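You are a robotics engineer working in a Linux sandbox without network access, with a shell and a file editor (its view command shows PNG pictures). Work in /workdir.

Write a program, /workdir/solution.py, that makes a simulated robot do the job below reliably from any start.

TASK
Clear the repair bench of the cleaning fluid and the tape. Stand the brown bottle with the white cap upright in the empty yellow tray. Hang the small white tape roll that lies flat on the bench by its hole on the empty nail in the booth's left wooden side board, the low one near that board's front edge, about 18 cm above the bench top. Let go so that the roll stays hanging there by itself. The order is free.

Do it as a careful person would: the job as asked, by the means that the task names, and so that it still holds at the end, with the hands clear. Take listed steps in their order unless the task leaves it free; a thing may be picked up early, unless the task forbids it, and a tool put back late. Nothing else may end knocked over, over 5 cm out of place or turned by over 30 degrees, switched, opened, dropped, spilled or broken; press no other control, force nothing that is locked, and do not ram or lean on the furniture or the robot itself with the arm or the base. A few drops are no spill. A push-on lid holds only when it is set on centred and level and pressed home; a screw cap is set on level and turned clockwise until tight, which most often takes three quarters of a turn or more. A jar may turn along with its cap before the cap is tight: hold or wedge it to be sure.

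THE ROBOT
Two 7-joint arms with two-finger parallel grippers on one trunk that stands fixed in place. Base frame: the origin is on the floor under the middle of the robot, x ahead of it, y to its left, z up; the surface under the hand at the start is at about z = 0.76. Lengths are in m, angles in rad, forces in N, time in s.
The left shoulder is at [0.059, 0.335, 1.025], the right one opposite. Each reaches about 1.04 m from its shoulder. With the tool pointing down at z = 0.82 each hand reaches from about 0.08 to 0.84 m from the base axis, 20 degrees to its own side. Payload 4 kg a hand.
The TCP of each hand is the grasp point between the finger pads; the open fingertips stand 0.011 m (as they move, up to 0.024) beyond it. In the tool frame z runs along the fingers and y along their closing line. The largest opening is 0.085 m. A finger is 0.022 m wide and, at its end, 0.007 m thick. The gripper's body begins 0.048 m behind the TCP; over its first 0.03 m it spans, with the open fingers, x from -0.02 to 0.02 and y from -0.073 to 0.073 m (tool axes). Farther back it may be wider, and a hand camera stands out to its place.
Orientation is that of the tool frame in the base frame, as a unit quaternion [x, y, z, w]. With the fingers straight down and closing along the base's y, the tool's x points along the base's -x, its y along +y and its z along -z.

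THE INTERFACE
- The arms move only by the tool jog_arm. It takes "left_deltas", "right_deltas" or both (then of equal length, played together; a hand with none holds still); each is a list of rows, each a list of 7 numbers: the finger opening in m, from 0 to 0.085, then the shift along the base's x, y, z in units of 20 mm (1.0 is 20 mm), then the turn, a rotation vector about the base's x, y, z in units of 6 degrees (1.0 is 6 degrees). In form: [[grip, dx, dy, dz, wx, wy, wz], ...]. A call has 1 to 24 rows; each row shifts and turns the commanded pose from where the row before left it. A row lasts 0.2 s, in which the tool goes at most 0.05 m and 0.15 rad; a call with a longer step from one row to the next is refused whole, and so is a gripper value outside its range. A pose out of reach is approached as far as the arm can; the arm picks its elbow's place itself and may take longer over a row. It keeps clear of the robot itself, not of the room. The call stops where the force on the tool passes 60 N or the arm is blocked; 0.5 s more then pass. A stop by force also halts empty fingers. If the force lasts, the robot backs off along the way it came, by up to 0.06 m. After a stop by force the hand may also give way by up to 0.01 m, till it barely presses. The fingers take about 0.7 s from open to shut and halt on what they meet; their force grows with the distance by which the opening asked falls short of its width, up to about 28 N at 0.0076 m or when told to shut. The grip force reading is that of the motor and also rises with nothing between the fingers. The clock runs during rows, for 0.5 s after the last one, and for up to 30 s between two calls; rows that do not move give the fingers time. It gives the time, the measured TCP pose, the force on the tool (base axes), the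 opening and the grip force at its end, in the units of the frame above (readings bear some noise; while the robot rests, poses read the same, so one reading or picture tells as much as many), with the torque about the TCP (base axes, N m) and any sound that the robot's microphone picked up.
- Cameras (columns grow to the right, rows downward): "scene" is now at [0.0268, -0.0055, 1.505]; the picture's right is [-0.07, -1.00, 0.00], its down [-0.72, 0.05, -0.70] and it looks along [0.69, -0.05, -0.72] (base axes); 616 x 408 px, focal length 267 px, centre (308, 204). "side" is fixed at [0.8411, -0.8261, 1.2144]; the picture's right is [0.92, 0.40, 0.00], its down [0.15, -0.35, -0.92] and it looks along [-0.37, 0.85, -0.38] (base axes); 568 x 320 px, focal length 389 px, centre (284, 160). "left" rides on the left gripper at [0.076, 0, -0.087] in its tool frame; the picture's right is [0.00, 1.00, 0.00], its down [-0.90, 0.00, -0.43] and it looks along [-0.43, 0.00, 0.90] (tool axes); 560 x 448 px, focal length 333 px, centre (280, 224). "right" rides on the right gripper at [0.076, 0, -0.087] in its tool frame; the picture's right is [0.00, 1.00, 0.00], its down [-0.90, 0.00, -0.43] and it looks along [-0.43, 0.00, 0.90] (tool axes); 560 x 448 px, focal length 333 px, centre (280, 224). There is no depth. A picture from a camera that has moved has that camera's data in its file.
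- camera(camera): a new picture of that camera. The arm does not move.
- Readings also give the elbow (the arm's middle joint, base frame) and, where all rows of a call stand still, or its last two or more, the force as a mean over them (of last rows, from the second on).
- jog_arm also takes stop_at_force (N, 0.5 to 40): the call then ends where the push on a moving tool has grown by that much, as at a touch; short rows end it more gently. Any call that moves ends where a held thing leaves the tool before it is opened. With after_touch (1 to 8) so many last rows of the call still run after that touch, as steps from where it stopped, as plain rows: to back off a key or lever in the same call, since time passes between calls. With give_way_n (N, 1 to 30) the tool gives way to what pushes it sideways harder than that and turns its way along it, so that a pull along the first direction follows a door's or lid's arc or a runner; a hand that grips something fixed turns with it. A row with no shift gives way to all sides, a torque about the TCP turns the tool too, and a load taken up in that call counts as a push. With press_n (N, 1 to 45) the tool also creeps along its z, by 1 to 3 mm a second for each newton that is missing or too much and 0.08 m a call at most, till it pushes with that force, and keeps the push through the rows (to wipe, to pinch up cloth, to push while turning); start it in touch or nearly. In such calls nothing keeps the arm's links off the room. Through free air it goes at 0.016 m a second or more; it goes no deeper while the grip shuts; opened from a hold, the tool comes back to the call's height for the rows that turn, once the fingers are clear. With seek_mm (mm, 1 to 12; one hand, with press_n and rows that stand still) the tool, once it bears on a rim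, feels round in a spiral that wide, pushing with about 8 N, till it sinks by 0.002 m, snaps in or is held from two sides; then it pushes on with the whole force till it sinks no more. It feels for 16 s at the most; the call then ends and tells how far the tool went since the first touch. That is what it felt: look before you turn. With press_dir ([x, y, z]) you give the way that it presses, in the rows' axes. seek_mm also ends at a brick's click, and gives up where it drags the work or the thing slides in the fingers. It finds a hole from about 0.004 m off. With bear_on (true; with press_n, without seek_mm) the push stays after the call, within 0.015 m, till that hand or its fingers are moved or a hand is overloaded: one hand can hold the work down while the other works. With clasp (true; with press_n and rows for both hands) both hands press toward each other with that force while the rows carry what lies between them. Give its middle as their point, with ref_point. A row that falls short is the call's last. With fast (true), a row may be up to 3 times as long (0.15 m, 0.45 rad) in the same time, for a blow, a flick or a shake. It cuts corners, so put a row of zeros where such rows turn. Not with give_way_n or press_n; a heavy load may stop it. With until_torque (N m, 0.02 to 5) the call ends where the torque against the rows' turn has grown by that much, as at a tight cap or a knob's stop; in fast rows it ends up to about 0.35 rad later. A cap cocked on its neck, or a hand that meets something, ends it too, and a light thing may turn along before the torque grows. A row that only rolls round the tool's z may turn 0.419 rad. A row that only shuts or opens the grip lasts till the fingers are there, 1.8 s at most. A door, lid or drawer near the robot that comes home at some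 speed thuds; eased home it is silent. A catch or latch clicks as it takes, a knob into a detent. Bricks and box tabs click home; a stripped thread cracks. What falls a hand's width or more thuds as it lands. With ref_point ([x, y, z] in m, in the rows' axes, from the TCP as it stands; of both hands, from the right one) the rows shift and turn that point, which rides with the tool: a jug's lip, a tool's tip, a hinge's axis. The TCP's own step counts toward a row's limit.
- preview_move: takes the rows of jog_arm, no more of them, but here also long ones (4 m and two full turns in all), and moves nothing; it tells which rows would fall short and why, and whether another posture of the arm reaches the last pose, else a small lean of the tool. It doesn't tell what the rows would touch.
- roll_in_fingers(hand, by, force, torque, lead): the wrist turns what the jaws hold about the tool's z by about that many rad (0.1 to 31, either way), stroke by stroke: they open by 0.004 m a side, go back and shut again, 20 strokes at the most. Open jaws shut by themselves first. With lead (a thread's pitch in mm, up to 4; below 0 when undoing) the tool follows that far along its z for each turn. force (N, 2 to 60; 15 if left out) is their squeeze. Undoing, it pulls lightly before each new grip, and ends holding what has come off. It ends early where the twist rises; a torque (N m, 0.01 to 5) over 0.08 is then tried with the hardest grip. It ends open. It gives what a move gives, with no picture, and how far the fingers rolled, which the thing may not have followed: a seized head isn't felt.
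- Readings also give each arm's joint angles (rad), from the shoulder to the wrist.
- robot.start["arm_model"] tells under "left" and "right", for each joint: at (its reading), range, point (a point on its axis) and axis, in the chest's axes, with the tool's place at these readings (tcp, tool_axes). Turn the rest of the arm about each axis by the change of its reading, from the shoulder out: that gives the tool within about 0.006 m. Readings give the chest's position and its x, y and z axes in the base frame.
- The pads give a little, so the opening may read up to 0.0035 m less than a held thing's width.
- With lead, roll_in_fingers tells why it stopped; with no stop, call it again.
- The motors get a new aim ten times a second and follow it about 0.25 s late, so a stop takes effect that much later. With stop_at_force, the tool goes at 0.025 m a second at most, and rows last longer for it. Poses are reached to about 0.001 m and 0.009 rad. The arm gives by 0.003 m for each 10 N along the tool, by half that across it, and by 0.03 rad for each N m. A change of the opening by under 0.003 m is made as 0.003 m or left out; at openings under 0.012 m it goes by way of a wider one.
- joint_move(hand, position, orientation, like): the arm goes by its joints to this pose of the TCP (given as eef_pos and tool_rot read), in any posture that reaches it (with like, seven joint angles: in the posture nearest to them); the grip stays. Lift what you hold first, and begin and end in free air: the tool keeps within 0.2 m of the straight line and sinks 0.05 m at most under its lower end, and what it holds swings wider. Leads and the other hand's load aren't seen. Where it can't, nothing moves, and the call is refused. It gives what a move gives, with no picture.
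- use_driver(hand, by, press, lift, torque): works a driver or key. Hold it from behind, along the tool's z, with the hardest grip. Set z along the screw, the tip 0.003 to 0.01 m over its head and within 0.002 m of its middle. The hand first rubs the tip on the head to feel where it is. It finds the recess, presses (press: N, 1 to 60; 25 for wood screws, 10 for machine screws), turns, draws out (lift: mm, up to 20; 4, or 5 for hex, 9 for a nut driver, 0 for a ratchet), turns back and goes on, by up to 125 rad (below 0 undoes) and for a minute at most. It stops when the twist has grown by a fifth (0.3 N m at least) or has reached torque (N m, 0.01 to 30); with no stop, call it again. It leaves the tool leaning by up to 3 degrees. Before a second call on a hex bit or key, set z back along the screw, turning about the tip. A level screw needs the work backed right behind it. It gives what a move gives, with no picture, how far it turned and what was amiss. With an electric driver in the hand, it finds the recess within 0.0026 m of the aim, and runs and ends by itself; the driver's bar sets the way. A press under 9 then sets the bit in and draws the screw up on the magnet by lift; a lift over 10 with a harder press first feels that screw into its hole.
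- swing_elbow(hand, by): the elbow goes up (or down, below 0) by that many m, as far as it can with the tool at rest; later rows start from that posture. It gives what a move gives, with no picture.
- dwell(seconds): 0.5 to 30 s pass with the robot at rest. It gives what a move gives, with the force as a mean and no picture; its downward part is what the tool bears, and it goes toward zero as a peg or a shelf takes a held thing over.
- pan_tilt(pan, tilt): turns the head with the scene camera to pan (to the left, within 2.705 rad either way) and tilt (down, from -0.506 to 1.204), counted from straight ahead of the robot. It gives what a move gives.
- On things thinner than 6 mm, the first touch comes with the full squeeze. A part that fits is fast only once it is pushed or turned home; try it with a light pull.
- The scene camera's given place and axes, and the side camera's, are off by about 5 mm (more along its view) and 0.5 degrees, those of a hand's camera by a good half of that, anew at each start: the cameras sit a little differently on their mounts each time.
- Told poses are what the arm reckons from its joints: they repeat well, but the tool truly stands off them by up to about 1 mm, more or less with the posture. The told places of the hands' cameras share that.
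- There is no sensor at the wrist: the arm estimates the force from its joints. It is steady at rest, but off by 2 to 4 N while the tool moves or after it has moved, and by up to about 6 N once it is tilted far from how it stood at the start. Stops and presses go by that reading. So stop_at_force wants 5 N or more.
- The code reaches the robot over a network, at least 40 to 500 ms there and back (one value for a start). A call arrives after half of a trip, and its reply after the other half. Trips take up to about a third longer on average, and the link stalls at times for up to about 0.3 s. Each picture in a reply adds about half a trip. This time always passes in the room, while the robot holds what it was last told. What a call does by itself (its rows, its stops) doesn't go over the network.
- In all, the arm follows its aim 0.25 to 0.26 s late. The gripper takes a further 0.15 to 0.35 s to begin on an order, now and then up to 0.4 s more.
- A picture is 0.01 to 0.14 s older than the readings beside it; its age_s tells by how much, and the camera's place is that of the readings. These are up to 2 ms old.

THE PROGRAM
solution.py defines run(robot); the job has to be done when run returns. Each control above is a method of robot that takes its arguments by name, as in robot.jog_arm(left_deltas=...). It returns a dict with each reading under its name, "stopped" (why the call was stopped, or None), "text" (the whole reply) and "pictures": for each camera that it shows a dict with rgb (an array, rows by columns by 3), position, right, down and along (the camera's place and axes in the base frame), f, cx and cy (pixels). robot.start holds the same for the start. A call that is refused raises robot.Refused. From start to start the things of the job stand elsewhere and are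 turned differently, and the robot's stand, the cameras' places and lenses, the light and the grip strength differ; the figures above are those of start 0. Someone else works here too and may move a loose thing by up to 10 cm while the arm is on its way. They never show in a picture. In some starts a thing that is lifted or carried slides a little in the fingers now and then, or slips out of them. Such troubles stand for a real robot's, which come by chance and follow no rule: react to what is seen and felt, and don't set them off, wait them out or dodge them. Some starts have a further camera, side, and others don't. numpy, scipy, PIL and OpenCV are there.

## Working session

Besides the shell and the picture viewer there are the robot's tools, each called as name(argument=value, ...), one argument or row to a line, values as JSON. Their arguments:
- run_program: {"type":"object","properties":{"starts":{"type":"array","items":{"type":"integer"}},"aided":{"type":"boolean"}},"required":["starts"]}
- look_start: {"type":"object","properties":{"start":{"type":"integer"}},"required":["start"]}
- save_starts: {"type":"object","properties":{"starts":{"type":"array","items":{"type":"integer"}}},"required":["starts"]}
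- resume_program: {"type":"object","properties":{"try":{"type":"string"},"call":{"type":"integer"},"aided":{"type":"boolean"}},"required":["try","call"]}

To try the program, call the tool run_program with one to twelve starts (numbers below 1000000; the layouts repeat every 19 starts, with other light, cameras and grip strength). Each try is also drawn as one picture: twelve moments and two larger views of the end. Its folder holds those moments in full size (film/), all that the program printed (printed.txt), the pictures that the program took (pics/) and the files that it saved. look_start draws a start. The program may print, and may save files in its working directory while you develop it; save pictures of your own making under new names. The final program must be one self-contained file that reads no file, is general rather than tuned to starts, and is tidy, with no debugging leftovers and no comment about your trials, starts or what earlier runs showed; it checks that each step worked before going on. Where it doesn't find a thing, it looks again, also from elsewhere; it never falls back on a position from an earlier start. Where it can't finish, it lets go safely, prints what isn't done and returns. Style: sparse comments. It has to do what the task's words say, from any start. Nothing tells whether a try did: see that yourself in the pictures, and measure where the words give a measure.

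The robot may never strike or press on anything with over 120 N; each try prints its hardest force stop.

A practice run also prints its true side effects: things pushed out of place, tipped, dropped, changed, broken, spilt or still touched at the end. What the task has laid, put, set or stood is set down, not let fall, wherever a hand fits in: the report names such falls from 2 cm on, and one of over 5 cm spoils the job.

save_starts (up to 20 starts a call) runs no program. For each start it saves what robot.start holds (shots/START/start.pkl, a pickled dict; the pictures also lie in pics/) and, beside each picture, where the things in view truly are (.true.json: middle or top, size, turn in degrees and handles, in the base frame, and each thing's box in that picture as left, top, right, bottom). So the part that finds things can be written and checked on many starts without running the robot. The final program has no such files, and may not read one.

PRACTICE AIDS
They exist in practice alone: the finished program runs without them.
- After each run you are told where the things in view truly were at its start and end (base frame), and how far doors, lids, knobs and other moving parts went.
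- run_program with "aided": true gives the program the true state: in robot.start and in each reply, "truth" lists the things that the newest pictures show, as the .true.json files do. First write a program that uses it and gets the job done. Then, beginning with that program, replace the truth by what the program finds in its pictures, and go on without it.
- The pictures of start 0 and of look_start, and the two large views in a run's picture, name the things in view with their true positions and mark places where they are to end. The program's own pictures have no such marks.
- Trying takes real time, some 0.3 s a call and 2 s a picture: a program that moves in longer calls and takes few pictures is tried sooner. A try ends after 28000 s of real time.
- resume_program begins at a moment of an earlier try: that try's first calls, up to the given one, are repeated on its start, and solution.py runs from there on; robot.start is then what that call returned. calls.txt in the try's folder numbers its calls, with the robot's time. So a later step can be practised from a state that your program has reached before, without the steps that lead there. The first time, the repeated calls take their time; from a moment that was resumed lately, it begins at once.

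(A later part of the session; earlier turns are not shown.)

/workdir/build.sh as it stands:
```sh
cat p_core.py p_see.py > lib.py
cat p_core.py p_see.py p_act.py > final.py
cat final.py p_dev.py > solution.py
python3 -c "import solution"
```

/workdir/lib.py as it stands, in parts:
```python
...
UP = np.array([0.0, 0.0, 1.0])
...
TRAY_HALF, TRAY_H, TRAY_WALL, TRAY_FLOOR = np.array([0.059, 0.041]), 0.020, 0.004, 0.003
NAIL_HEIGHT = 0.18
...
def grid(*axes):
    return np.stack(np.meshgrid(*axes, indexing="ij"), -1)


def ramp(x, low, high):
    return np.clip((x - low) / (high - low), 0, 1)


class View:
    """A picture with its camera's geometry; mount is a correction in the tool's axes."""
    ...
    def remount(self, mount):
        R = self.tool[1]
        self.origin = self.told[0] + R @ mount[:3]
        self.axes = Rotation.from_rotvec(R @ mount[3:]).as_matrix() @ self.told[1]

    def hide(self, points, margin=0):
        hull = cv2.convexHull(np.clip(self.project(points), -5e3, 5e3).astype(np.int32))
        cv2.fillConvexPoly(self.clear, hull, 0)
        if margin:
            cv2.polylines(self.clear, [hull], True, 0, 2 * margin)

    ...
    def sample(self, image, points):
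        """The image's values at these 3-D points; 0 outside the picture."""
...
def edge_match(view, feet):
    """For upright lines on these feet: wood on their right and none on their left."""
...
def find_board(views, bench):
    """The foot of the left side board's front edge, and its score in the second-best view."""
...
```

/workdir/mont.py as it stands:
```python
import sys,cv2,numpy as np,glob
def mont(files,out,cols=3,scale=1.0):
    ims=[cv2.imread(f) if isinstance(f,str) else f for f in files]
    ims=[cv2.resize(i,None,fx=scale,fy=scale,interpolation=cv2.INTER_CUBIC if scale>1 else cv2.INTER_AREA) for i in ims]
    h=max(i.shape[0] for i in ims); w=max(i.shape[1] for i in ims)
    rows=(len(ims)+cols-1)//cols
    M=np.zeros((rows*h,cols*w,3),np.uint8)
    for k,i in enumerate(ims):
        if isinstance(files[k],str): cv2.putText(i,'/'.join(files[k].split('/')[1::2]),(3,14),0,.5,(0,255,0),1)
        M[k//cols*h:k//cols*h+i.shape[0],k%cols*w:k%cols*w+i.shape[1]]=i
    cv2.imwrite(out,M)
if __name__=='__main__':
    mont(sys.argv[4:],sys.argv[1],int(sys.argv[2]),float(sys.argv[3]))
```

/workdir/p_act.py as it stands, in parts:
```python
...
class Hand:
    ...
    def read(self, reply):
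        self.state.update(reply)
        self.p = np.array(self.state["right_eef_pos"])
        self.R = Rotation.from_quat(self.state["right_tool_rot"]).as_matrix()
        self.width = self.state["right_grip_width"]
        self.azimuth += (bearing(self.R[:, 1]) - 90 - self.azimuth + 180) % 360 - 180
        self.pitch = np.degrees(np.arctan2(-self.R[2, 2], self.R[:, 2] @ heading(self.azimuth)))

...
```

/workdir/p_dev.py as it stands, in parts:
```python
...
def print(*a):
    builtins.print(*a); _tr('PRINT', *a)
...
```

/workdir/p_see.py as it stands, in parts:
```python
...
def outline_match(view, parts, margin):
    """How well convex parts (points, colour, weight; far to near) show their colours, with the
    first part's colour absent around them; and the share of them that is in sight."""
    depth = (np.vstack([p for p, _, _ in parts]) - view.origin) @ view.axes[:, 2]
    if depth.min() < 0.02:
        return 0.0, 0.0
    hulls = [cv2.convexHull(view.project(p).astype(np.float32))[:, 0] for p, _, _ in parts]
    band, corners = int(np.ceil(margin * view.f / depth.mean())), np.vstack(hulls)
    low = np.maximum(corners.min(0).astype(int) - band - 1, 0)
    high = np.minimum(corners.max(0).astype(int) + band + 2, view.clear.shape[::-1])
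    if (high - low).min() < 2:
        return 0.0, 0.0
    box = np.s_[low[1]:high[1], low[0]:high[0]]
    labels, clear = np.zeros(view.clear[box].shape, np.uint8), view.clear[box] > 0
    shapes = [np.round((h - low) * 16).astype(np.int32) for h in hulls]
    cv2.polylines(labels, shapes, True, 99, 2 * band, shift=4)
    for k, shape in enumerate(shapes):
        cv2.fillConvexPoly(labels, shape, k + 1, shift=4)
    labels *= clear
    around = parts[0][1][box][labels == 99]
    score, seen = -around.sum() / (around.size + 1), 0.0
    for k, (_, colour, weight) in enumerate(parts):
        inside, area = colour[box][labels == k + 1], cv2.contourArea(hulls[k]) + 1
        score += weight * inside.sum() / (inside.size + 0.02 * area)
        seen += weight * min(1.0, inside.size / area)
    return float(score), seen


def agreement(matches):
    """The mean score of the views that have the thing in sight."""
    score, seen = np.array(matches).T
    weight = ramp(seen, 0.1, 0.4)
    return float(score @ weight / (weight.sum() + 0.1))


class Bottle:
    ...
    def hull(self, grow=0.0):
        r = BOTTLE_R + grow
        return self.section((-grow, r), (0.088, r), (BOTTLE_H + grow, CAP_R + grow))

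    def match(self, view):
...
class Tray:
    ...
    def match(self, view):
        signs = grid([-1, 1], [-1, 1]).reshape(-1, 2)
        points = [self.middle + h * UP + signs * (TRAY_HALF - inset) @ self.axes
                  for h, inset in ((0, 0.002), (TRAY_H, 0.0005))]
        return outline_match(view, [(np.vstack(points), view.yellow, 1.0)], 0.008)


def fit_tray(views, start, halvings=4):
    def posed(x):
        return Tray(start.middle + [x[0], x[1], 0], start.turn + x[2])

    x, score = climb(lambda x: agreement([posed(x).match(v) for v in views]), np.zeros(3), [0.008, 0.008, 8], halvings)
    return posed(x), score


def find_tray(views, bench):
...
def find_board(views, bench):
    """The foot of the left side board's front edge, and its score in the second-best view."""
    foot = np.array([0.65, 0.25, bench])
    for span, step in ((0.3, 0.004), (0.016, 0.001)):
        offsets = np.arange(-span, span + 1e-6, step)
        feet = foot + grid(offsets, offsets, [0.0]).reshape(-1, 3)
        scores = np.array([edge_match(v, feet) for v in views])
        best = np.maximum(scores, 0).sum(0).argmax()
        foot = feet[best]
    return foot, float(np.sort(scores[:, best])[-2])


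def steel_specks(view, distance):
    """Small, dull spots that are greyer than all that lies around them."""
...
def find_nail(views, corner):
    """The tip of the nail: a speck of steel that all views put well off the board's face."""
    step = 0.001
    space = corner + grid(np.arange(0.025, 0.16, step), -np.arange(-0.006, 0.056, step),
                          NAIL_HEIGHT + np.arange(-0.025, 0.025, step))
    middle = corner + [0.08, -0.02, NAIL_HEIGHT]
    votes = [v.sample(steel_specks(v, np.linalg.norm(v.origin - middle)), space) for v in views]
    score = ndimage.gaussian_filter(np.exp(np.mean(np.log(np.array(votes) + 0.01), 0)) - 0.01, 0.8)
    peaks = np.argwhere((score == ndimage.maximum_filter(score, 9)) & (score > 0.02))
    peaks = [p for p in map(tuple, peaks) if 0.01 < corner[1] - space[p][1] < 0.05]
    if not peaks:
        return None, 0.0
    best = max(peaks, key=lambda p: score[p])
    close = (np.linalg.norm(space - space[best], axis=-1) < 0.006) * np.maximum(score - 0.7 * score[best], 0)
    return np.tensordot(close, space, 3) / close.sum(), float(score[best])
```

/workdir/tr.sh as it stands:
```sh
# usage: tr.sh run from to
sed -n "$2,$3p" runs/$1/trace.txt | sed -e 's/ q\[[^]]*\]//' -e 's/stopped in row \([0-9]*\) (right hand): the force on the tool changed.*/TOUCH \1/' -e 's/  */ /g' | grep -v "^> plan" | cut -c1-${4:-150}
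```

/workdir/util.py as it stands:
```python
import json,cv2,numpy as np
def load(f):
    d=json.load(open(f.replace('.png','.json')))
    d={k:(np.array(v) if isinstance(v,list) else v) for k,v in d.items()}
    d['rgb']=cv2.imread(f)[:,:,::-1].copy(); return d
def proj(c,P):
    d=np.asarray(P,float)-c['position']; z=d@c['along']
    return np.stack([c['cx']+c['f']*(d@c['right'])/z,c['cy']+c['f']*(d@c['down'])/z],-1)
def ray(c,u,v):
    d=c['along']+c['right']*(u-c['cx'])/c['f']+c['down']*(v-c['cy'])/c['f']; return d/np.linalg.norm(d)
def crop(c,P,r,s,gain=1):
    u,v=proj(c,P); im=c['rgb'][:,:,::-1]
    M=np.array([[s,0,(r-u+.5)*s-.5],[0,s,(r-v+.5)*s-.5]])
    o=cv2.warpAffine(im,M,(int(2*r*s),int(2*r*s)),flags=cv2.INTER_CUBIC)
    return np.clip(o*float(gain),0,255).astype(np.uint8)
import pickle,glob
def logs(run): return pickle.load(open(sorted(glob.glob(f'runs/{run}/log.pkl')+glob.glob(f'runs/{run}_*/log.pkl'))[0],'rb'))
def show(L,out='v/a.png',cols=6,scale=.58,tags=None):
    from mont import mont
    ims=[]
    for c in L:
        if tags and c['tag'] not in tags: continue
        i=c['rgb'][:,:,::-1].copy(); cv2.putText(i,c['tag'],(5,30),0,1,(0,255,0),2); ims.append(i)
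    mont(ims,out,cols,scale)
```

```bash
cd /workdir && for s in 32 36 37; do echo == $s; grep "true paper tape roll nail\|find_board\|find_nail\|PRINT\|bench_height\|calibrate" runs/007_start$s/trace.txt | sed -e 's/  */ /g' | cut -c1-100; done; for s in 32 37; do n=$(grep -n "something is in\|not felt" runs/007_start$s/trace.txt | head -1| cut -d: -f1); sh tr.sh 007_start$s $((n-22)) $((n)); done
```

```text
== 32
 true paper tape roll nail [0.691 0.235 0.936] None 0.0
 calibrate ([ 0.0047 0.0002 -0.0011 -0.0031 0.0019 0.0026],(1262, 3))
 bench_height 0.761
 find_board ([0.621 0.26 0.7611],0.541)
 calibrate ([ 0.0047 0.0001 -0.0011 -0.0033 0.0021 0.0024],(1393, 3))
 bench_height 0.761
 find_nail ([0.6811 0.2489 0.9344],0.233)
 find_nail ([0.6912 0.2241 0.9353],0.212)
PRINT Trying again: the nail is not confirmed from nearer
 calibrate ([ 0.0045 0.0001 -0.0013 -0.0033 0.0024 0.0024],(1407, 3))
 bench_height 0.761
 find_nail ([0.6808 0.247 0.9347],0.262)
 find_nail ([0.6914 0.2242 0.9355],0.240)
PRINT Trying again: the nail is not confirmed from nearer
 calibrate ([ 0.0047 0.0002 -0.0012 -0.0032 0.0021 0.0025],(1398, 3))
 bench_height 0.761
 find_nail ([0.6808 0.2471 0.9349],0.289)
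 find_nail ([0.6807 0.2476 0.9346],0.253)
PRINT Trying again: something is in the way
 calibrate ([ 0.0046 0.0001 -0.0013 -0.0033 0.0023 0.0022],(1430, 3))
 bench_height 0.761
 find_nail ([0.6912 0.2252 0.9363],0.233)
 find_nail ([0.6914 0.2244 0.936 ],0.241)
PRINT The bottle stands in the tray.
PRINT The tape roll hangs on the nail.
== 36
 true paper tape roll nail [0.641 0.235 0.936] None 0.0
 calibrate ([ 0.0012 -0.0021 -0.0041 0.0005 0.0005 -0.0012],(1418, 3))
 bench_height 0.760
 find_board ([0.658 0.002 0.7604],0.371)
 calibrate ([ 0.0011 -0.0021 -0.0042 0.0005 0.0006 -0.0015],(1956, 3))
 bench_height 0.760
 find_nail ([ 0.7447 -0.0377 0.938 ],0.085)
 find_nail ([ 0.8029 -0.0258 0.9328],0.041)
PRINT Trying again: the nail is not confirmed from nearer
 calibrate ([ 0.0013 -0.002 -0.0041 0.0008 0.0003 -0.0014],(1944, 3))
 bench_height 0.760
 find_nail ([ 0.7373 -0.0424 0.9339],0.061)
PRINT Trying again: no nail is to be seen
 calibrate ([ 0.0011 -0.0021 -0.0041 0.0006 0.0006 -0.0015],(1973, 3))
 bench_height 0.760
 find_nail ([ 0.7826 -0.0433 0.9279],0.048)
PRINT Trying again: no nail is to be seen
 calibrate ([ 0.0012 -0.0022 -0.0042 0.0003 0.0004 -0.0014],(1894, 3))
 bench_height 0.760
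 find_nail ([ 0.7448 -0.0434 0.9279],0.091)
 find_nail ([ 0.7797 -0.0141 0.9448],0.044)
PRINT Trying again: the nail is not confirmed from nearer
 calibrate ([ 0.0011 -0.0021 -0.0041 0.0006 0.0006 -0.0012],(1928, 3))
 bench_height 0.760
 find_nail ([ 0.699 -0.0367 0.9644],0.085)
 find_nail ([ 0.7795 -0.0181 0.9486],0.044)
PRINT Trying again: the nail is not confirmed from nearer
 calibrate ([ 0.0012 -0.0021 -0.0042 0.0006 0.0004 -0.0012],(1921, 3))
 bench_height 0.760
 find_nail ([ 0.6926 -0.0419 0.9622],0.072)
 find_nail ([ 0.6927 -0.0422 0.9622],0.039)
PRINT Trying again: the nail is not confirmed from nearer
PRINT The bottle stands in the tray.
PRINT Not done: the tape roll is not on the nail.
== 37
 true paper tape roll nail [0.691 0.235 0.936] None 0.0
 calibrate ([ 0.0047 0.0003 -0.0039 -0.0016 0.0034 0.0018],(1258, 3))
 bench_height 0.759
 find_board ([0.618 0.247 0.7585],0.678)
 calibrate ([ 0.0045 0.0005 -0.0041 -0.0013 0.0033 0.0025],(1408, 3))
 bench_height 0.759
 find_nail ([0.6926 0.2222 0.9347],0.196)
 find_nail ([0.6926 0.2225 0.9344],0.213)
PRINT Trying again: the nail is not felt in the roll's hole
 calibrate ([ 0.0046 0.0006 -0.0039 -0.001 0.0033 0.0024],(1449, 3))
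 bench_height 0.759
 find_nail ([0.6932 0.2233 0.934 ],0.228)
 find_nail ([0.6928 0.2247 0.9344],0.244)
PRINT Trying again: the nail is not felt in the roll's hole
 calibrate ([ 0.0044 0.0006 -0.004 -0.0011 0.0036 0.0025],(1431, 3))
 bench_height 0.759
 find_nail ([0.6928 0.223 0.9338],0.242)
 find_nail ([0.6928 0.2232 0.9339],0.265)
PRINT The bottle stands in the tray.
PRINT The tape roll hangs on the nail.
< pick_roll [-0.0007 0. 0.0248]
> hang_roll
 true paper tape roll [0.475 0. 0.945] 0 -90.0
155 [0.4751 0.0071 0.9705] 90/110 w0.0321 F[-2.8, 0.4, -2.3] 
 true paper tape roll [0.68 0.111 0.98 ] 90 172.0
159 [0.68 0.0857 0.9872] 90/20 w0.0321 F[-1.8, 1.1, -2.6] 
 true paper tape roll [0.682 0.203 0.946] 90 -28.0
162 [0.6817 0.1779 0.9534] 90/20 w0.0321 F[-1.7, 0.0, -2.2] 
> roll_in_hand
 look 41
 fit_roll ([0.6837 0.2014 0.9451],0.725)
< roll_in_hand [-0.0002 -0.0017 0.0249]
 true paper tape roll [0.681 0.231 0.935] 89 -88.0
163 [0.6805 0.2063 0.943 ] 90/20 w0.0321 F[1.5, 0.4, -4.4] 
> roll_in_hand
 look 42
 fit_roll ([0.6824 0.2298 0.9346],0.859)
< roll_in_hand [-0.0002 -0.0017 0.0249]
164 [0.6803 0.2067 0.9428] 90/20 w0.0321 F[3.6, 1.0, -4.4] 
 true paper tape roll [0.68 0.236 0.934] 90 -5.0
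166 [0.6802 0.2111 0.9417] 90/20 w0.0321 F[-0.2, -0.7, -3.6] feel TOUCH 6
168 [0.6802 0.2111 0.9417] 90/20 w0.0321 F[-0.7, -0.6, -4.0] feel TOUCH 3
PRINT Trying again: something is in the way
108 [0.4929 0.0771 0.9701] 100/110 w0.0308 F[-2.5, 1.0, 1.9] 
 true paper tape roll [0.693 0.086 0.981] 90 180.0
111 [0.6931 0.0638 0.9864] 90/20 w0.0308 F[1.0, -2.0, -2.1] 
 true paper tape roll [0.692 0.179 0.947] 90 179.0
113 [0.6924 0.1575 0.9523] 90/20 w0.0308 F[3.8, -2.4, -1.9] 
> roll_in_hand
 look 33
 fit_roll ([0.6925 0.177 0.9457],0.719)
< roll_in_hand [-0.0005 0. 0.0206]
 true paper tape roll [0.692 0.209 0.935] 90 -180.0
115 [0.693 0.1868 0.9412] 90/20 w0.0308 F[3.6, -1.7, -1.2] 
> roll_in_hand
 look 34
 fit_roll ([0.6931 0.2063 0.9333],0.790)
< roll_in_hand [0.0007 0. 0.021 ]
 true paper tape roll [0.691 0.207 0.936] 90 -179.0
116 [0.6919 0.1855 0.9421] 90/20 w0.0308 F[2.2, -0.2, -3.5] 
 true paper tape roll [0.692 0.236 0.937] 90 -179.0
119 [0.6924 0.2138 0.9424] 90/20 w0.0308 F[1.9, -2.4, 0.3] feel TOUCH 16
120 [0.692 0.2124 0.9423] 90/20 w0.0308 F[1.7, -1.8, -0.4] 
 true paper tape roll [0.692 0.235 0.923] 91 179.0
123 [0.6923 0.2128 0.9285] 90/20 w0.0308 F[1.6, -1.8, 5.0] feel 
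PRINT Trying again: the nail is not felt in the roll's hole
```

```bash
cd /workdir && n=$(grep -n "> lift_bottle" runs/007_start33/trace.txt | head -1| cut -d: -f1); grep -m1 "find_tray" runs/007_start33/trace.txt;  sh tr.sh 007_start33 $((n-3)) $((n+48))
```

```text
    find_tray (Tray([ 0.4912 -0.1892  0.7611],38),0.884)
 look 12
 fit_bottle (Bottle([0.8676 0.1237 0.7611],up),0.574)
< reach_bottle True
> lift_bottle
49 [0.864 0.122 0.8301] 40/45 w0.0468 F[-0.3, 1.5, 3.4] 
 true solvent bottle [0.866 0.123 0.872] 0 -90.0
51 [0.8648 0.1213 0.884 ] 40/45 w0.0468 F[-2.3, -0.2, -0.5] 
 look 13
 fit_held_bottle ([0.868 0.1238 0.814 ],0.615)
 true solvent bottle [0.805 0.072 0.873] 0 -90.0
53 [0.8034 0.0701 0.8846] 40/45 w0.0468 F[0.2, 2.3, -0.5] 
> set_bottle_in_tray
< plan (50,44.851)
 true solvent bottle [ 0.559 -0.135 0.874] 0 -84.0
58 [ 0.557 -0.1371 0.8866] 48/45 w0.0465 F[-0.8, 0.5, 1.3] 
 true solvent bottle [ 0.491 -0.191 0.875] 1 -82.0
60 [ 0.4896 -0.193 0.8869] 50/45 w0.0465 F[-0.5, 1.0, -0.3] 
 look 14
 fit_held_bottle ([ 0.4927 -0.1895 0.818 ],0.520)
 fit_tray (Tray([ 0.4892 -0.1912 0.7611],38),0.737)
 true solvent bottle [ 0.49 -0.191 0.85 ] 0 -82.0
62 [ 0.4885 -0.1932 0.862 ] 50/45 w0.0465 F[-1.3, 1.5, 1.9] 
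 look 15
 fit_held_bottle ([ 0.4913 -0.1898 0.792 ],0.488)
 fit_tray (Tray([ 0.4887 -0.1917 0.7611],38),0.494)
 find_tray (Tray([ 0.4916 -0.1895 0.7611],38),0.496)
 true solvent bottle [ 0.491 -0.191 0.874] 0 -82.0
64 [ 0.4888 -0.1926 0.8857] 50/45 w0.0465 F[-1.4, 0.1, -1.3] 
 look 16
 fit_held_bottle ([ 0.4916 -0.1892 0.8167],0.517)
 look 17
 fit_held_bottle ([ 0.4916 -0.1892 0.8167],0.517)
 fit_tray (Tray([ 0.4917 -0.1892 0.7611],38),0.741)
< plan (50,44.851)
 true solvent bottle [ 0.489 -0.191 0.873] 1 -82.0
66 [ 0.4878 -0.1926 0.8854] 50/45 w0.0465 F[-1.1, 1.1, -0.4] 
 look 18
 fit_held_bottle ([ 0.4901 -0.1898 0.8164],0.508)
 fit_tray (Tray([ 0.4907 -0.1902 0.7611],38),0.738)
 true solvent bottle [ 0.49 -0.191 0.85 ] 0 -82.0
67 [ 0.4887 -0.1927 0.8618] 50/45 w0.0465 F[-1.9, 0.8, -0.6] 
 look 19
 fit_held_bottle ([ 0.4915 -0.1893 0.7928],0.489)
 fit_tray (Tray([ 0.4887 -0.1917 0.7611],38),0.498)
 find_tray (Tray([ 0.4912 -0.1897 0.7611],38),0.500)
 true solvent bottle [ 0.491 -0.19 0.874] 0 -82.0
69 [ 0.489 -0.1926 0.8858] 50/45 w0.0465 F[-0.3, -0.5, -0.7] 
 look 20
 fit_held_bottle ([ 0.4919 -0.1893 0.8168],0.514)
 look 21
```

```bash
cd /workdir && grep -B4 -A3 "not felt" runs/007_start37/trace.txt | cut -c1-250; grep -B3 -A1 "w0.04[34]" runs/007_start37/trace.txt | head -8 | cut -c1-250; python -c "
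from lib import *
from util import logs
from mont import mont
def V(c):
    v=View(c,c['pose'],c['width']); v.remount(c['mount']); return v
L=logs('007_start33'); ims=[L[t]['rgb'][:,:,::-1] for t in (5,14,15)]
for t in (5,14,15):
    v=V(L[t]); ims.append((np.dstack([v.white,v.yellow,v.amber])*v.clear[...,None]*255).astype(np.uint8))
mont(ims,'v/a.png',3,.7)
print(L[15]['rgb'][20:140:20,200:400:40].reshape(6,-1))
"
```

```text
119 [0.6924 0.2138 0.9424] 90/20 w0.0308 q[ 0.1  1.3 -0.9  0.7 -0.5  0.8 -1.5] F[1.9, -2.4, 0.3] feel stopped in row 16 (right hand): the force on the tool changed by as much as 
120 [0.692  0.2124 0.9423] 90/20 w0.0308 q[ 0.1  1.3 -0.9  0.7 -0.5  0.8 -1.5] F[1.7, -1.8, -0.4]   
        true paper tape roll [0.692 0.235 0.923] 91 179.0
123 [0.6923 0.2128 0.9285] 90/20 w0.0308 q[ 0.1  1.4 -0.9  0.7 -0.5  0.8 -1.5] F[1.6, -1.8, 5.0] feel  
PRINT Trying again: the nail is not felt in the roll's hole
> recover
        true paper tape roll [0.692 0.234 0.925] 90 180.0
124 [0.6924 0.2126 0.9304] 90/20 w0.0308 q[ 0.1  1.4 -0.9  0.7 -0.5  0.8 -1.5] F[3.2, -2.0, -1.0]   
--
194 [0.6905 0.2128 0.9416] 90/20 w0.0308 q[ 0.2  1.2 -0.4  0.8 -1.   0.9 -1.3] F[0.4, -3.5, -0.5] feel stopped in row 17 (right hand): the force on the tool changed by as much as 
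195 [0.6905 0.2119 0.9416] 90/20 w0.0308 q[ 0.2  1.2 -0.4  0.8 -1.   0.9 -1.3] F[1.4, -2.3, -0.5]   
        true paper tape roll [0.69  0.235 0.923] 91 177.0
198 [0.6903 0.212  0.9284] 90/19 w0.0308 q[ 0.2  1.3 -0.4  0.8 -1.   0.9 -1.3] F[1.1, -3.5, 3.8] feel  
PRINT Trying again: the nail is not felt in the roll's hole
> recover
200 [0.69   0.2121 0.9292] 90/20 w0.0308 q[ 0.2  1.3 -0.4  0.8 -1.   0.9 -1.3] F[2.6, -1.3, -1.9]   
        true paper tape roll [0.69  0.234 0.932] 91 177.0
278 [0.6913 0.2105 0.9413] 90/20 w0.0316 q[ 0.2  1.2 -0.4  0.8 -1.   1.  -1.3] F[2.1, -3.1, -0.7]   
        true paper tape roll [0.691 0.235 0.923] 90 -179.0
282 [0.6917 0.2109 0.9281] 90/20 w0.0316 q[ 0.2  1.3 -0.4  0.8 -1.   0.9 -1.3] F[3.0, -2.3, 0.2] feel stopped in row 14 (right hand): the force on the tool changed by as much as 
283 [0.6915 0.2108 0.9276] 90/20 w0.0443 q[ 0.2  1.3 -0.4  0.8 -1.   0.9 -1.3] F[3.0, -2.1, -0.9]   
285 [0.6908 0.1447 0.9521] 90/20 w0.0443 q[ 0.1  1.2 -0.4  0.9 -1.   1.  -1.3] F[2.1, -1.3, -1.5]   
> roll_hangs
286 [0.6931 0.1546 0.966 ] 90/25 w0.0443 q[ 0.2  1.1 -0.3  0.9 -0.9  1.  -1.4] F[1.6, -0.8, 0.8]   
  look 61
[[142 113  74 154 123  73 128 105  69 128 107  70 130 107  68]
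 [144 115  75 171 138  78 131 108  71 123 104  68 124 101  63]
 [150 121  78 168 138  84 126 106  70 138 115  72 167 131  70]
 [146 120  78 176 145  83 167 138  76 176 144  75 158 125  67]
 [145 117  79 179 149  89 170 139  78 183 151  81 113  84  32]
 [137 112  75 158 106  44  88  48   8 195 158  83 132  99  37]]
```

View /workdir/v/a.png

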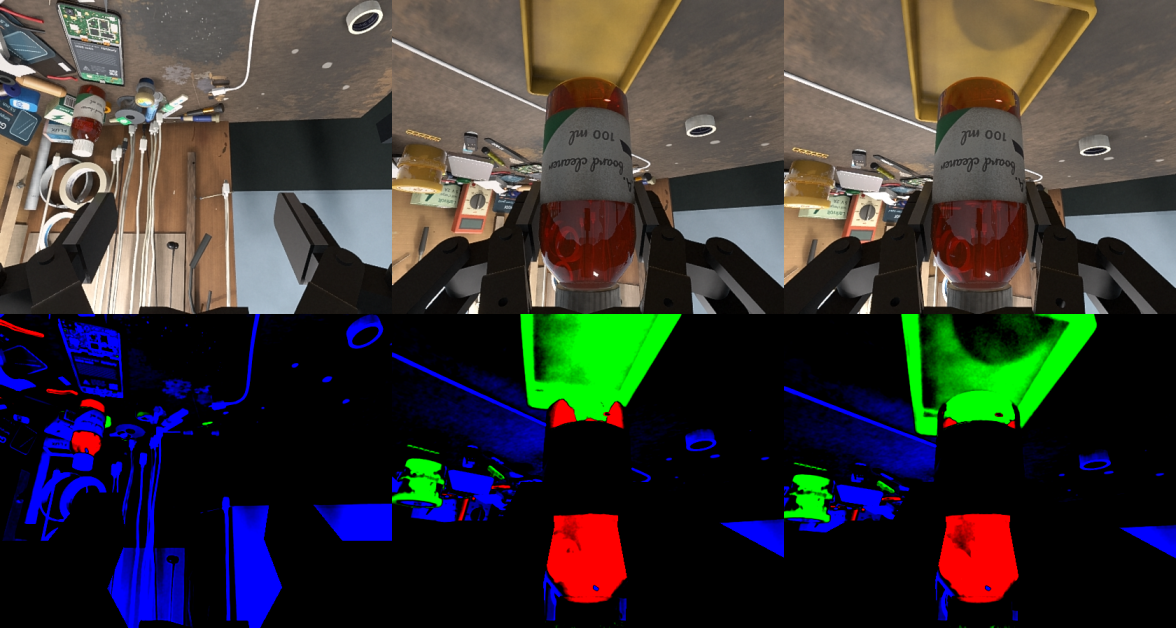

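```bash
cd /workdir && cat >> util.py <<'E'
def V(c):
    import lib
    v=lib.View(c,c['pose'],c['width']); v.remount(c['mount']); return v
def allruns(pat='00[5-9]*'): return [r[5:] for r in sorted(glob.glob('runs/'+pat)) if glob.glob(r+'/log.pkl')]
def survey(L):
    import lib
    vs=[lib.View(c,c['pose'],c['width']) for c in L[:7]]
    for v in vs: v.remount(L[7]['mount'])
    return vs
E
cat > t5.py <<'E'
from lib import *
from util import *
np.set_printoptions(precision=2,suppress=True,linewidth=200)
for run in allruns():
    L=logs(run); vs=survey(L); n=L[0]['truth']['paper tape roll nail']['p']
    c=np.array([n[0]-.072,n[1]+.015,.76])
    feet=c+grid(np.arange(-.006,.0061,.001),np.arange(-.006,.0121,.001),[0.]).reshape(-1,3)
    S=np.array([edge_match(v,feet) for v in vs]); b=np.maximum(S,0).sum(0).argmax()
    f,s=find_board(vs,.76)
    print(run,(feet[b]-c)[:2]*1e3,S[:,b],'|',(f-c)[:2]*1e3,np.array([edge_match(v,f[None])[0] for v in vs]) if np.linalg.norm(f-c)>.02 else '')
show(logs('007_start36')[:7],cols=4,scale=.6)
E
python t5.py
```

```text
005_start19 [1. 4.] [0.   0.   0.   0.88 0.75 0.56 0.3 ] | [1. 4.] 
005_start29 [0. 6.] [0.   0.   0.   0.88 0.59 0.5  0.16] | [0. 6.] 
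006_start20 [-1.  5.] [0.   0.   0.   0.9  0.75 0.6  0.15] | [-1.  5.] 
006_start21 [0. 5.] [0.79 0.   0.   0.89 0.76 0.66 0.92] | [0. 5.] 
006_start22 [1. 3.] [0.   0.   0.   0.81 0.77 0.61 0.47] | [1. 3.] 
006_start23 [1. 9.] [0.   0.   0.   0.81 0.62 0.67 0.15] | [1. 9.] 
006_start24 [-1.  4.] [0.79 0.   0.   0.9  0.87 0.74 0.97] | [-1.  4.] 
006_start25 [-2.  7.] [0.   0.   0.   0.9  0.76 0.59 0.33] | [-2.  7.] 
006_start26 [-3.  2.] [0.48 0.   0.   0.9  0.96 0.69 0.49] | [-3.  2.] 
006_start27 [-3.  0.] [0.   0.   0.   0.87 0.91 0.41 0.  ] | [-3.  0.] 
006_start28 [1. 1.] [0.   0.   0.   0.72 0.78 0.84 0.  ] | [1. 1.] 
006_start48 [ 0. 10.] [0.   0.   0.   0.85 0.58 0.56 0.15] | [ 0. 10.] 
007_start21 [0. 5.] [0.78 0.   0.   0.88 0.78 0.68 0.92] | [0. 5.] 
007_start28 [1. 2.] [0.   0.   0.   0.7  0.78 0.82 0.  ] | [1. 2.] 
007_start30 [-1.  3.] [0.48 0.   0.   0.89 0.91 0.54 0.64] | [-1.  3.] 
007_start31 [-1.  3.] [0.   0.   0.   0.85 0.79 0.65 0.47] | [-1.  3.] 
007_start32 [2. 9.] [0.   0.   0.   0.62 0.54 0.36 0.31] | [2. 9.] 
007_start33 [0. 3.] [0.   0.   0.   0.84 0.74 0.6  0.31] | [0. 3.] 
007_start34 [-1. -2.] [0.   0.   0.   0.84 0.66 0.59 0.31] | [-1. -2.] 
007_start35 [2. 7.] [0.46 0.   0.   0.86 0.85 0.55 0.63] | [2. 7.] 
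007_start36 [0. 1.] [0.   0.   0.   0.74 0.89 0.36 0.  ] | [  89. -247.] [0.39 0.2  0.37 0.36 0.18 0.31 0.24]
007_start37 [0. 3.] [0.   0.   0.   0.87 0.58 0.56 0.47] | [0. 3.] 
```

View /workdir/v/a.png

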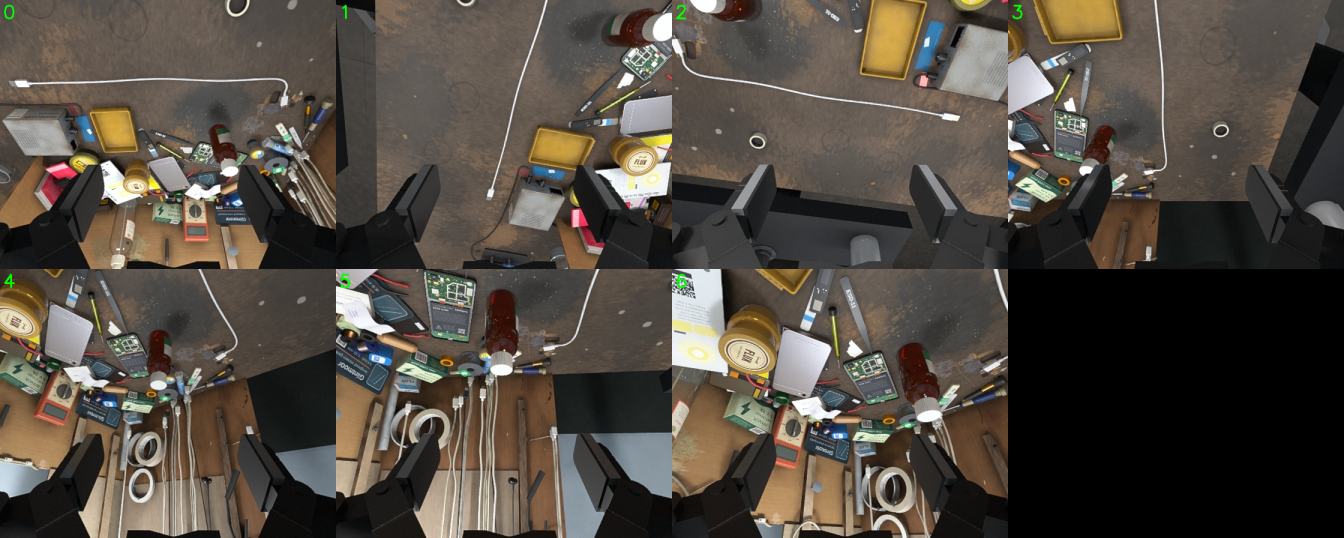

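```bash
cd /workdir && python - <<'E'
s=open('p_see.py').read()
s=s.replace("best = np.maximum(scores, 0).sum(0).argmax()","best = (np.maximum(scores, 0) ** 2).sum(0).argmax()")
s=s.replace("if 0.01 < corner[1] - space[p][1] < 0.05]","if 0.016 < corner[1] - space[p][1] < 0.05]")
s=s.replace("    best = max(peaks, key=lambda p: score[p])\n    close","    strongest = max(score[p] for p in peaks)\n    best = min((p for p in peaks if score[p] > 0.6 * strongest), key=lambda p: space[p][1])\n    close")
old=s[s.index("        signs = grid([-1, 1], [-1, 1])"):s.index("def fit_tray(")]
new='''        """Goes by the walls, as the floor is glossy."""
        signs = grid([-1, 1], [-1, 1]).reshape(-1, 2)
        foot, rim, floor = (self.middle + h * UP + signs * (TRAY_HALF - inset) @ self.axes
                            for h, inset in ((0, 0.002), (TRAY_H, 0.0005), (TRAY_FLOOR, 0.007)))
        return outline_match(view, [(np.vstack([foot, rim]), view.yellow, 1.0), (floor, view.yellow, 0.0)], 0.008)


'''
s=s.replace(old,new)
open('p_see.py','w').write(s)
E
sh build.sh; cat > t6.py <<'E'
from lib import *
from util import *
import re,sys
np.set_printoptions(precision=1,suppress=True,linewidth=200)
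for run in allruns(*sys.argv[1:]):
    L=logs(run); vs=survey(L); T=L[0]['truth']; n=T['paper tape roll nail']['p']
    c=np.array([n[0]-.072,n[1]+.015,.76])
    f,s=find_board(vs,.76)
    t,ts=find_tray(vs,.76)
    o=[run,'board',(f-c)[:2]*1e3,'%.2f'%s,'tray',(t.middle-T['yellow parts tray']['p'])[:2]*1e3,'%.2f'%ts]
    k=0
    for cc in L:
        tp=cc['truth']['yellow parts tray']['p']
        if 0.044<cc['width']<0.0476 and np.linalg.norm((cc['truth']['solvent bottle']['p']-tp)[:2])<.02 and k<3:
            k+=1; v=V(cc); v.hide(Bottle(cc['truth']['solvent bottle']['p']-[0,0,.058]).hull(.003))
            t2,s2=fit_tray([v],Tray(t.middle+[.004,-.003,0],t.turn+3)); o+=[f'{np.linalg.norm((t2.middle-tp)[:2])*1e3:.0f}({s2:.2f},{s2-agreement([t.match(v)]):.2f})']
    far=[V(cc) for cc in L if abs(cc['width']-.05)<.002 and cc['pose'][0][2]>.95 and cc['pose'][1][2,2]>-.75][:5]
    if len(far)==5:
        for w in (far[:3],far[1:]):
            p,ps=find_nail(w,f); o+=['nail',None if p is None else (p-n)*1e3,'%.2f'%ps]
    print(*o)
E
python t6.py
```

```text
005_start19 board [1. 4.] 0.75 tray [ 0.7 -0.3] 0.83 4(0.61,0.01) 1(0.78,0.01) 0(0.80,0.00)
005_start29 board [0. 6.] 0.59 tray [1.4 0.4] 0.81 2(0.56,0.00) 1(0.72,0.00) 2(0.80,0.01)
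006_start20 board [-1.  5.] 0.75 tray [0.9 0.2] 0.80 1(0.65,0.03) 1(0.73,0.04) 1(0.76,0.06) nail [ -0.2 -11.3  -0.2] 0.21 nail [ -0.1 -11.7   0.1] 0.23
006_start21 board [0. 5.] 0.89 tray [-0.8  0.7] 0.80 20(0.44,0.44) 1(0.60,0.01) 21(0.45,0.45) nail [ -0.3 -12.1  -0. ] 0.18 nail [ -0.5 -11.3  -0.1] 0.21
006_start22 board [1. 3.] 0.77 tray [1.3 0.5] 0.83 2(0.57,0.00) 1(0.69,0.01) 1(0.75,0.00) nail [  1.9 -10.5  -0.7] 0.24 nail [  1.9 -10.4  -0.4] 0.25
006_start23 board [1. 9.] 0.67 tray [ 0.6 -0.9] 0.81 1(0.62,0.00) 1(0.72,0.01) 1(0.74,0.02) nail [  1.3 -11.4  -0.7] 0.22 nail [  1.2 -11.1  -0.9] 0.24
006_start24 board [-1.  4.] 0.90 tray [ 2.1 -1.3] 0.70 1(0.67,0.13) 0(0.74,0.17) 1(0.77,0.22) nail [ -0.2 -10.7   0.2] 0.21 nail [ -0.3 -10.    0.6] 0.21
006_start25 board [-2.  7.] 0.76 tray [-1.7 -0.3] 0.82 2(0.64,0.01) 3(0.73,0.04) 3(0.78,0.04) nail [ -0.4 -12.7  -2. ] 0.21 nail [ -0.5 -12.   -1.9] 0.23
006_start26 board [-3.  2.] 0.90 tray [ 0.3 -2.4] 0.81 1(0.66,0.07) 2(0.77,0.14) 2(0.77,0.14) nail [ -0.4 -12.2   1.3] 0.21 nail [ -0.5 -11.8   1.7] 0.22
006_start27 board [-3. -4.] 0.86 tray [-1.5 -0.6] 0.83 1(0.57,0.04) 2(0.68,0.04) 1(0.74,0.03) nail [ -0.4 -11.2   0.5] 0.20 nail [ -0.2 -10.5   0.1] 0.22
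006_start28 board [1. 1.] 0.78 tray [ 1.6 -0.5] 0.81 2(0.62,0.01) 2(0.72,0.02) 2(0.75,0.02) nail [  2.  -12.    1.2] 0.21 nail [  2.2 -12.4   1.5] 0.23
006_start48 board [ 0. 10.] 0.58 tray [-0.1  1. ] 0.82 1(0.62,0.00) 1(0.73,0.01) 1(0.80,0.02) nail [ -0.2 -10.9  -0. ] 0.19 nail [ -0.2 -10.7  -0. ] 0.21
007_start21 board [0. 5.] 0.88 tray [-0.6  1.1] 0.80 15(0.53,0.14) 1(0.61,0.00) 14(0.54,0.09) nail [ -0.4 -10.8  -0.6] 0.19 nail [ -0.4 -10.6  -0.4] 0.21
007_start28 board [1. 2.] 0.78 tray [ 1.6 -0.1] 0.80 2(0.62,0.03) 2(0.69,0.03) 2(0.78,0.03) nail [  1.7 -11.3   0.8] 0.20 nail [  1.7 -11.5   0.9] 0.22
007_start30 board [-1.  2.] 0.89 tray [ 1.7 -0.1] 0.76 0(0.66,0.05) 0(0.72,0.06) 0(0.77,0.08) nail [ 0.4 -9.7 -0.4] 0.19 nail [ 0.5 -9.5 -0. ] 0.21
007_start31 board [-1.  3.] 0.79 tray [0.9 0.2] 0.81 1(0.67,0.02) 1(0.73,0.03) 1(0.77,0.05) nail [ 0.1 -9.8  0.2] 0.20 nail [ 0.1 -9.6  0.4] 0.23
007_start32 board [2. 9.] 0.54 tray [0.9 0.7] 0.81 1(0.76,0.04) 1(0.82,0.02) 1(0.83,0.02) nail [  0.2 -11.2  -0.6] 0.19 nail [  0.2 -11.   -0.7] 0.21
007_start33 board [0. 3.] 0.74 tray [0.2 1.7] 0.82 33(0.54,0.28) 2(0.58,0.01) 33(0.53,0.24) nail [  0.7 -10.1  -0.2] 0.21 nail [ 0.5 -9.8  0.2] 0.22
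007_start34 board [0. 7.] 0.62 tray [-0.7 -0.9] 0.82 2(0.66,0.01) 2(0.73,0.03) 2(0.78,0.03) nail [  0.  -12.9   0.6] 0.19 nail [ -0.  -12.2   0.1] 0.22
007_start35 board [2. 6.] 0.85 tray [0.3 0.1] 0.80 3(0.64,0.15) 2(0.71,0.17) 3(0.77,0.17) nail [  1.6 -11.4  -0.4] 0.19 nail [  1.6 -10.9  -0.7] 0.21
007_start36 board [ -2. -12.] 0.78 tray [1.2 0.4] 0.82 1(0.63,0.01) 0(0.69,0.03) 0(0.75,0.04) nail [ 58.2 -41.6 -12.2] 0.02 nail [  2.1 -14.2  -0.3] 0.09
007_start37 board [0. 3.] 0.58 tray [-0.1 -1.4] 0.83 2(0.73,0.02) 2(0.78,0.03) 2(0.80,0.02) nail [  1.7 -12.7  -1.5] 0.20 nail [  1.6 -12.5  -1.6] 0.22
```

```bash
cd /workdir && python - <<'E'
s=open('p_see.py').read()
s=s.replace("""    score, seen = -around.sum() / (around.size + 1), 0.0
    for k, (_, colour, weight) in enumerate(parts):
        inside, area = colour[box][labels == k + 1], cv2.contourArea(hulls[k]) + 1
        score += weight * inside.sum() / (inside.size + 0.02 * area)
        seen += weight * min(1.0, inside.size / area)
    return float(score), seen
""","""    score = -around.sum() / (around.size + 1)
    for k, (_, colour, weight) in enumerate(parts):
        inside = colour[box][labels == k + 1]
        score += weight * inside.sum() / (inside.size + 0.005 * cv2.contourArea(hulls[k]) + 1)
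    return float(score), np.count_nonzero(labels % 99) / (cv2.contourArea(cv2.convexHull(corners)) + 1)
""")
s=s.replace("weight = ramp(seen, 0.1, 0.4)\n","weight = ramp(seen, 0.08, 0.2) if len(seen) == 1 else ramp(seen, 0.2, 0.6)\n")
s=s.replace("    for span, step in ((0.3, 0.004), (0.016, 0.001)):","    for span, step, power in ((0.3, 0.004, 2), (0.024, 0.001, 1)):").replace("(np.maximum(scores, 0) ** 2)","(np.maximum(scores, 0) ** power)")
open('p_see.py','w').write(s)
E
sh build.sh; python t6.py | cut -d'n' -f1; cat > t7.py <<'E'
from lib import *
from util import *
import re,sys
np.set_printoptions(precision=0,suppress=True,linewidth=200)
for run in allruns('00[67]*'):
    L=logs(run); T=L[0]['truth']; n=T['paper tape roll nail']['p']
    corner=np.array([n[0]-.072,n[1]+.015,.76])
    far=[V(cc) for cc in L if abs(cc['width']-.05)<.002 and cc['pose'][0][2]>.95 and cc['pose'][1][2,2]>-.75][:5]
    o=[run]
    for views in (far[:3],far[1:]):
        step = 0.001
        space = corner + grid(np.arange(0.015, 0.17, step), -np.arange(-0.02, 0.07, step), NAIL_HEIGHT + np.arange(-0.025, 0.025, step))
        middle = corner + [0.08, -0.02, NAIL_HEIGHT]
        votes = [v.sample(steel_specks(v, np.linalg.norm(v.origin - middle)), space) for v in views]
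        score = ndimage.gaussian_filter(np.exp(np.mean(np.log(np.array(votes) + 0.01), 0)) - 0.01, 0.8)
        peaks = np.argwhere((score == ndimage.maximum_filter(score, 9)) & (score > 0.05))
        peaks=sorted(map(tuple,peaks),key=lambda p:-score[p])[:4]
        o+=[f'{((space[p]-n)*1e3).round().astype(int)}{score[p]*100:.0f}'.replace('  ',' ').replace('  ',' ') for p in peaks]+['|']
    print(*o)
E
python t7.py
```

```text
005_start19 board [1. 4.] 0.75 tray [ 0.7 -0.3] 0.87 2(0.85,0.02) 0(0.83,0.01) 0(0.83,0.00)
005_start29 board [0. 6.] 0.59 tray [1.4 0.4] 0.86 1(0.83,0.00) 1(0.83,0.00) 2(0.83,0.01)
006_start20 board [-1.  5.] 0.75 tray [0.3 0.7] 0.87 1(0.85,0.02) 1(0.85,0.03) 1(0.84,0.03) 
006_start21 board [0. 5.] 0.89 tray [-0.8  0.7] 0.85 2(0.82,0.01) 2(0.82,0.02) 10(0.78,-0.03) 
006_start22 board [1. 3.] 0.77 tray [1.3 0.5] 0.87 1(0.83,0.00) 1(0.84,0.01) 1(0.84,0.01) 
006_start23 board [1. 9.] 0.67 tray [ 0.6 -0.9] 0.86 1(0.82,0.00) 1(0.83,0.01) 1(0.82,0.02) 
006_start24 board [-1.  4.] 0.90 tray [ 2.1 -1.3] 0.82 1(0.84,0.16) 0(0.84,0.18) 1(0.83,0.23) 
006_start25 board [-2.  7.] 0.76 tray [-1.7 -0.3] 0.86 3(0.82,0.02) 3(0.82,0.05) 3(0.83,0.04) 
006_start26 board [-3.  2.] 0.90 tray [ 0.3 -2.4] 0.85 1(0.80,0.06) 2(0.82,0.14) 2(0.81,0.15) 
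006_start27 board [-3.  0.] 0.87 tray [-1.2 -0.5] 0.88 2(0.80,0.03) 2(0.81,0.04) 1(0.82,0.02) 
006_start28 board [1. 1.] 0.78 tray [ 1.6 -0.5] 0.86 2(0.83,0.01) 2(0.84,0.02) 2(0.84,0.03) 
006_start48 board [ 0. 10.] 0.58 tray [-0.1  1. ] 0.87 1(0.83,0.02) 0(0.84,0.01) 1(0.84,0.01) 
007_start21 board [0. 5.] 0.88 tray [-0.6  1.1] 0.85 2(0.83,0.01) 1(0.80,0.01) 4(0.82,-0.00) 
007_start28 board [1. 2.] 0.78 tray [ 1.6 -0.1] 0.85 2(0.83,0.03) 2(0.83,0.03) 2(0.85,0.03) 
007_start30 board [-1.  3.] 0.89 tray [ 0.7 -0.1] 0.85 0(0.84,0.04) 0(0.84,0.03) 0(0.83,0.03) 
007_start31 board [-1.  3.] 0.79 tray [0.4 0.2] 0.87 1(0.84,0.03) 1(0.85,0.03) 1(0.83,0.04) 
007_start32 board [2. 9.] 0.54 tray [0.9 0.7] 0.86 1(0.85,0.04) 1(0.86,0.02) 1(0.86,0.02) 
007_start33 board [0. 3.] 0.74 tray [0.2 1.7] 0.86 5(0.78,0.01) 5(0.75,-0.01) 5(0.78,0.01) 
007_start34 board [-1. -2.] 0.66 tray [-1.  -0.8] 0.88 2(0.84,0.02) 2(0.84,0.02) 2(0.83,0.02) 
007_start35 board [2. 7.] 0.85 tray [0.3 0.1] 0.84 3(0.83,0.19) 2(0.84,0.20) 3(0.83,0.18) 
007_start36 board [0. 0.] 0.74 tray [0.7 0.4] 0.88 1(0.83,0.00) 0(0.84,0.01) 0(0.80,0.01) 
007_start37 board [0. 3.] 0.58 tray [-0.1 -1.4] 0.87 2(0.85,0.03) 2(0.84,0.03) 2(0.84,0.02) 
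006_start20 [ 45 18 -15]26 [-10 12 -1]24 [ 0 -11 -1]22 [-31 14 -6]8 | [-10 12 -1]25 [ 0 -12 0]23 [ 45 17 -14]22 [-29 12 -5]8 |
006_start21 [ 45 17 -15]27 [-11 12 -1]20 [-9 19 -2]19 [ 0 -12 1]18 | [ 45 18 -15]27 [-11 13 -1]22 [ -1 -12 0]21 [-37 13 -7]7 |
006_start22 [ 2 -11 -1]24 [-8 12 -1]22 [ 47 18 -15]22 [-38 14 -8]9 | [ 2 -10 -1]25 [-8 12 -1]22 [ 47 18 -15]18 [-34 15 -7]10 |
006_start23 [ 1 -11 -1]22 [ 47 19 -16]20 [-9 12 -3]19 [-37 25 -9]7 | [ 1 -11 -1]24 [-9 11 -3]20 [ 47 19 -16]15 [-10 35 -2]10 |
006_start24 [ 45 17 -14]25 [ 0 -11 -1]21 [-11 13 -1]21 [-38 14 -7]9 | [ 0 -10 1]21 [ 45 18 -14]21 [-11 13 -1]21 [-35 12 -6]10 |
006_start25 [ 45 17 -20]23 [-11 12 -3]22 [ 0 -12 -3]21 [-39 13 -9]11 | [-11 12 -3]24 [ 0 -12 -3]23 [ 44 15 -19]22 [-36 12 -8]11 |
006_start26 [-11 10 0]22 [ 0 -12 1]21 [-9 20 -3]19 [ 44 15 -16]18 | [-11 10 0]23 [ 0 -12 2]22 [ 44 16 -16]15 [-11 30 1]10 |
006_start27 [ 45 18 -17]25 [-9 21 -2]20 [ 0 -11 1]20 [-11 14 -1]20 | [ 45 18 -17]23 [ 0 -11 1]22 [-11 14 -1]22 [-40 18 -8]9 |
006_start28 [ 47 17 -14]26 [-8 12 0]22 [ 2 -12 1]21 [-28 13 -4]7 | [ 47 17 -15]25 [-8 12 0]24 [ 2 -13 1]23 [-22 12 -3]7 |
006_start48 [ 45 18 -15]23 [-11 13 -1]19 [ 0 -11 0]19 [-9 20 -3]17 | [ 0 -11 0]21 [-11 13 -1]21 [ 45 18 -15]21 [-37 13 -7]10 |
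007_start21 [ 45 17 -16]28 [-11 13 -1]20 [ 0 -10 -2]19 [-39 14 -8]6 | [ 45 19 -17]27 [-11 13 -1]22 [ 0 -11 -1]21 [ -7 -30 -1]7 |
007_start28 [ 47 18 -14]25 [-9 13 -1]23 [ 2 -11 1]20 [-24 12 -4]7 | [-9 13 -1]25 [ 47 18 -14]23 [ 2 -12 1]22 [-24 11 -4]7 |
007_start30 [ 46 19 -15]25 [-8 20 -4]22 [-10 14 -2]22 [ 0 -10 -1]19 | [-10 14 -2]23 [ 1 -10 1]21 [ 46 18 -14]21 [-36 12 -7]7 |
007_start31 [ 45 18 -14]24 [-11 14 -1]22 [ 0 -10 1]20 [-8 23 -4]17 | [-11 14 -1]24 [ 0 -10 1]23 [ 45 18 -14]20 [-36 15 -7]11 |
007_start32 [ 45 17 -17]24 [-10 14 -2]24 [ 0 -11 -1]20 [-30 13 -6]7 | [ 0 -11 -1]21 [-11 16 -2]18 [ 45 17 -17]17 [-30 14 -6]7 |
007_start33 [ 45 16 -16]23 [-8 21 -3]21 [ 1 -10 -1]21 [-10 13 -1]20 | [-10 13 -1]22 [ 1 -9 -1]22 [ 45 17 -16]20 [-38 14 -7]9 |
007_start34 [-10 12 -2]23 [ 45 16 -17]21 [ 0 -13 1]20 [-42 11 -8]7 | [ 0 -13 0]23 [-10 12 -2]21 [ 45 17 -17]15 [-11 35 -1]10 |
007_start35 [ 47 17 -16]25 [-9 13 -3]20 [ 2 -11 0]20 [-35 14 -8]8 | [-9 14 -3]22 [ 2 -11 0]21 [ 47 18 -18]21 [-10 35 -2]9 |
007_start36 [ 46 18 -16]16 [-10 26 -1]6 [ 1 -10 0]6 | [ 46 19 -17]20 [-12 33 -1]9 [ 2 -14 0]9 |
007_start37 [ 47 16 -17]24 [-9 10 -3]22 [ 2 -13 -1]20 [-37 11 -9]8 | [-9 10 -3]24 [ 2 -13 -1]22 [ 47 17 -17]21 [-8 26 -2]10 |
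```

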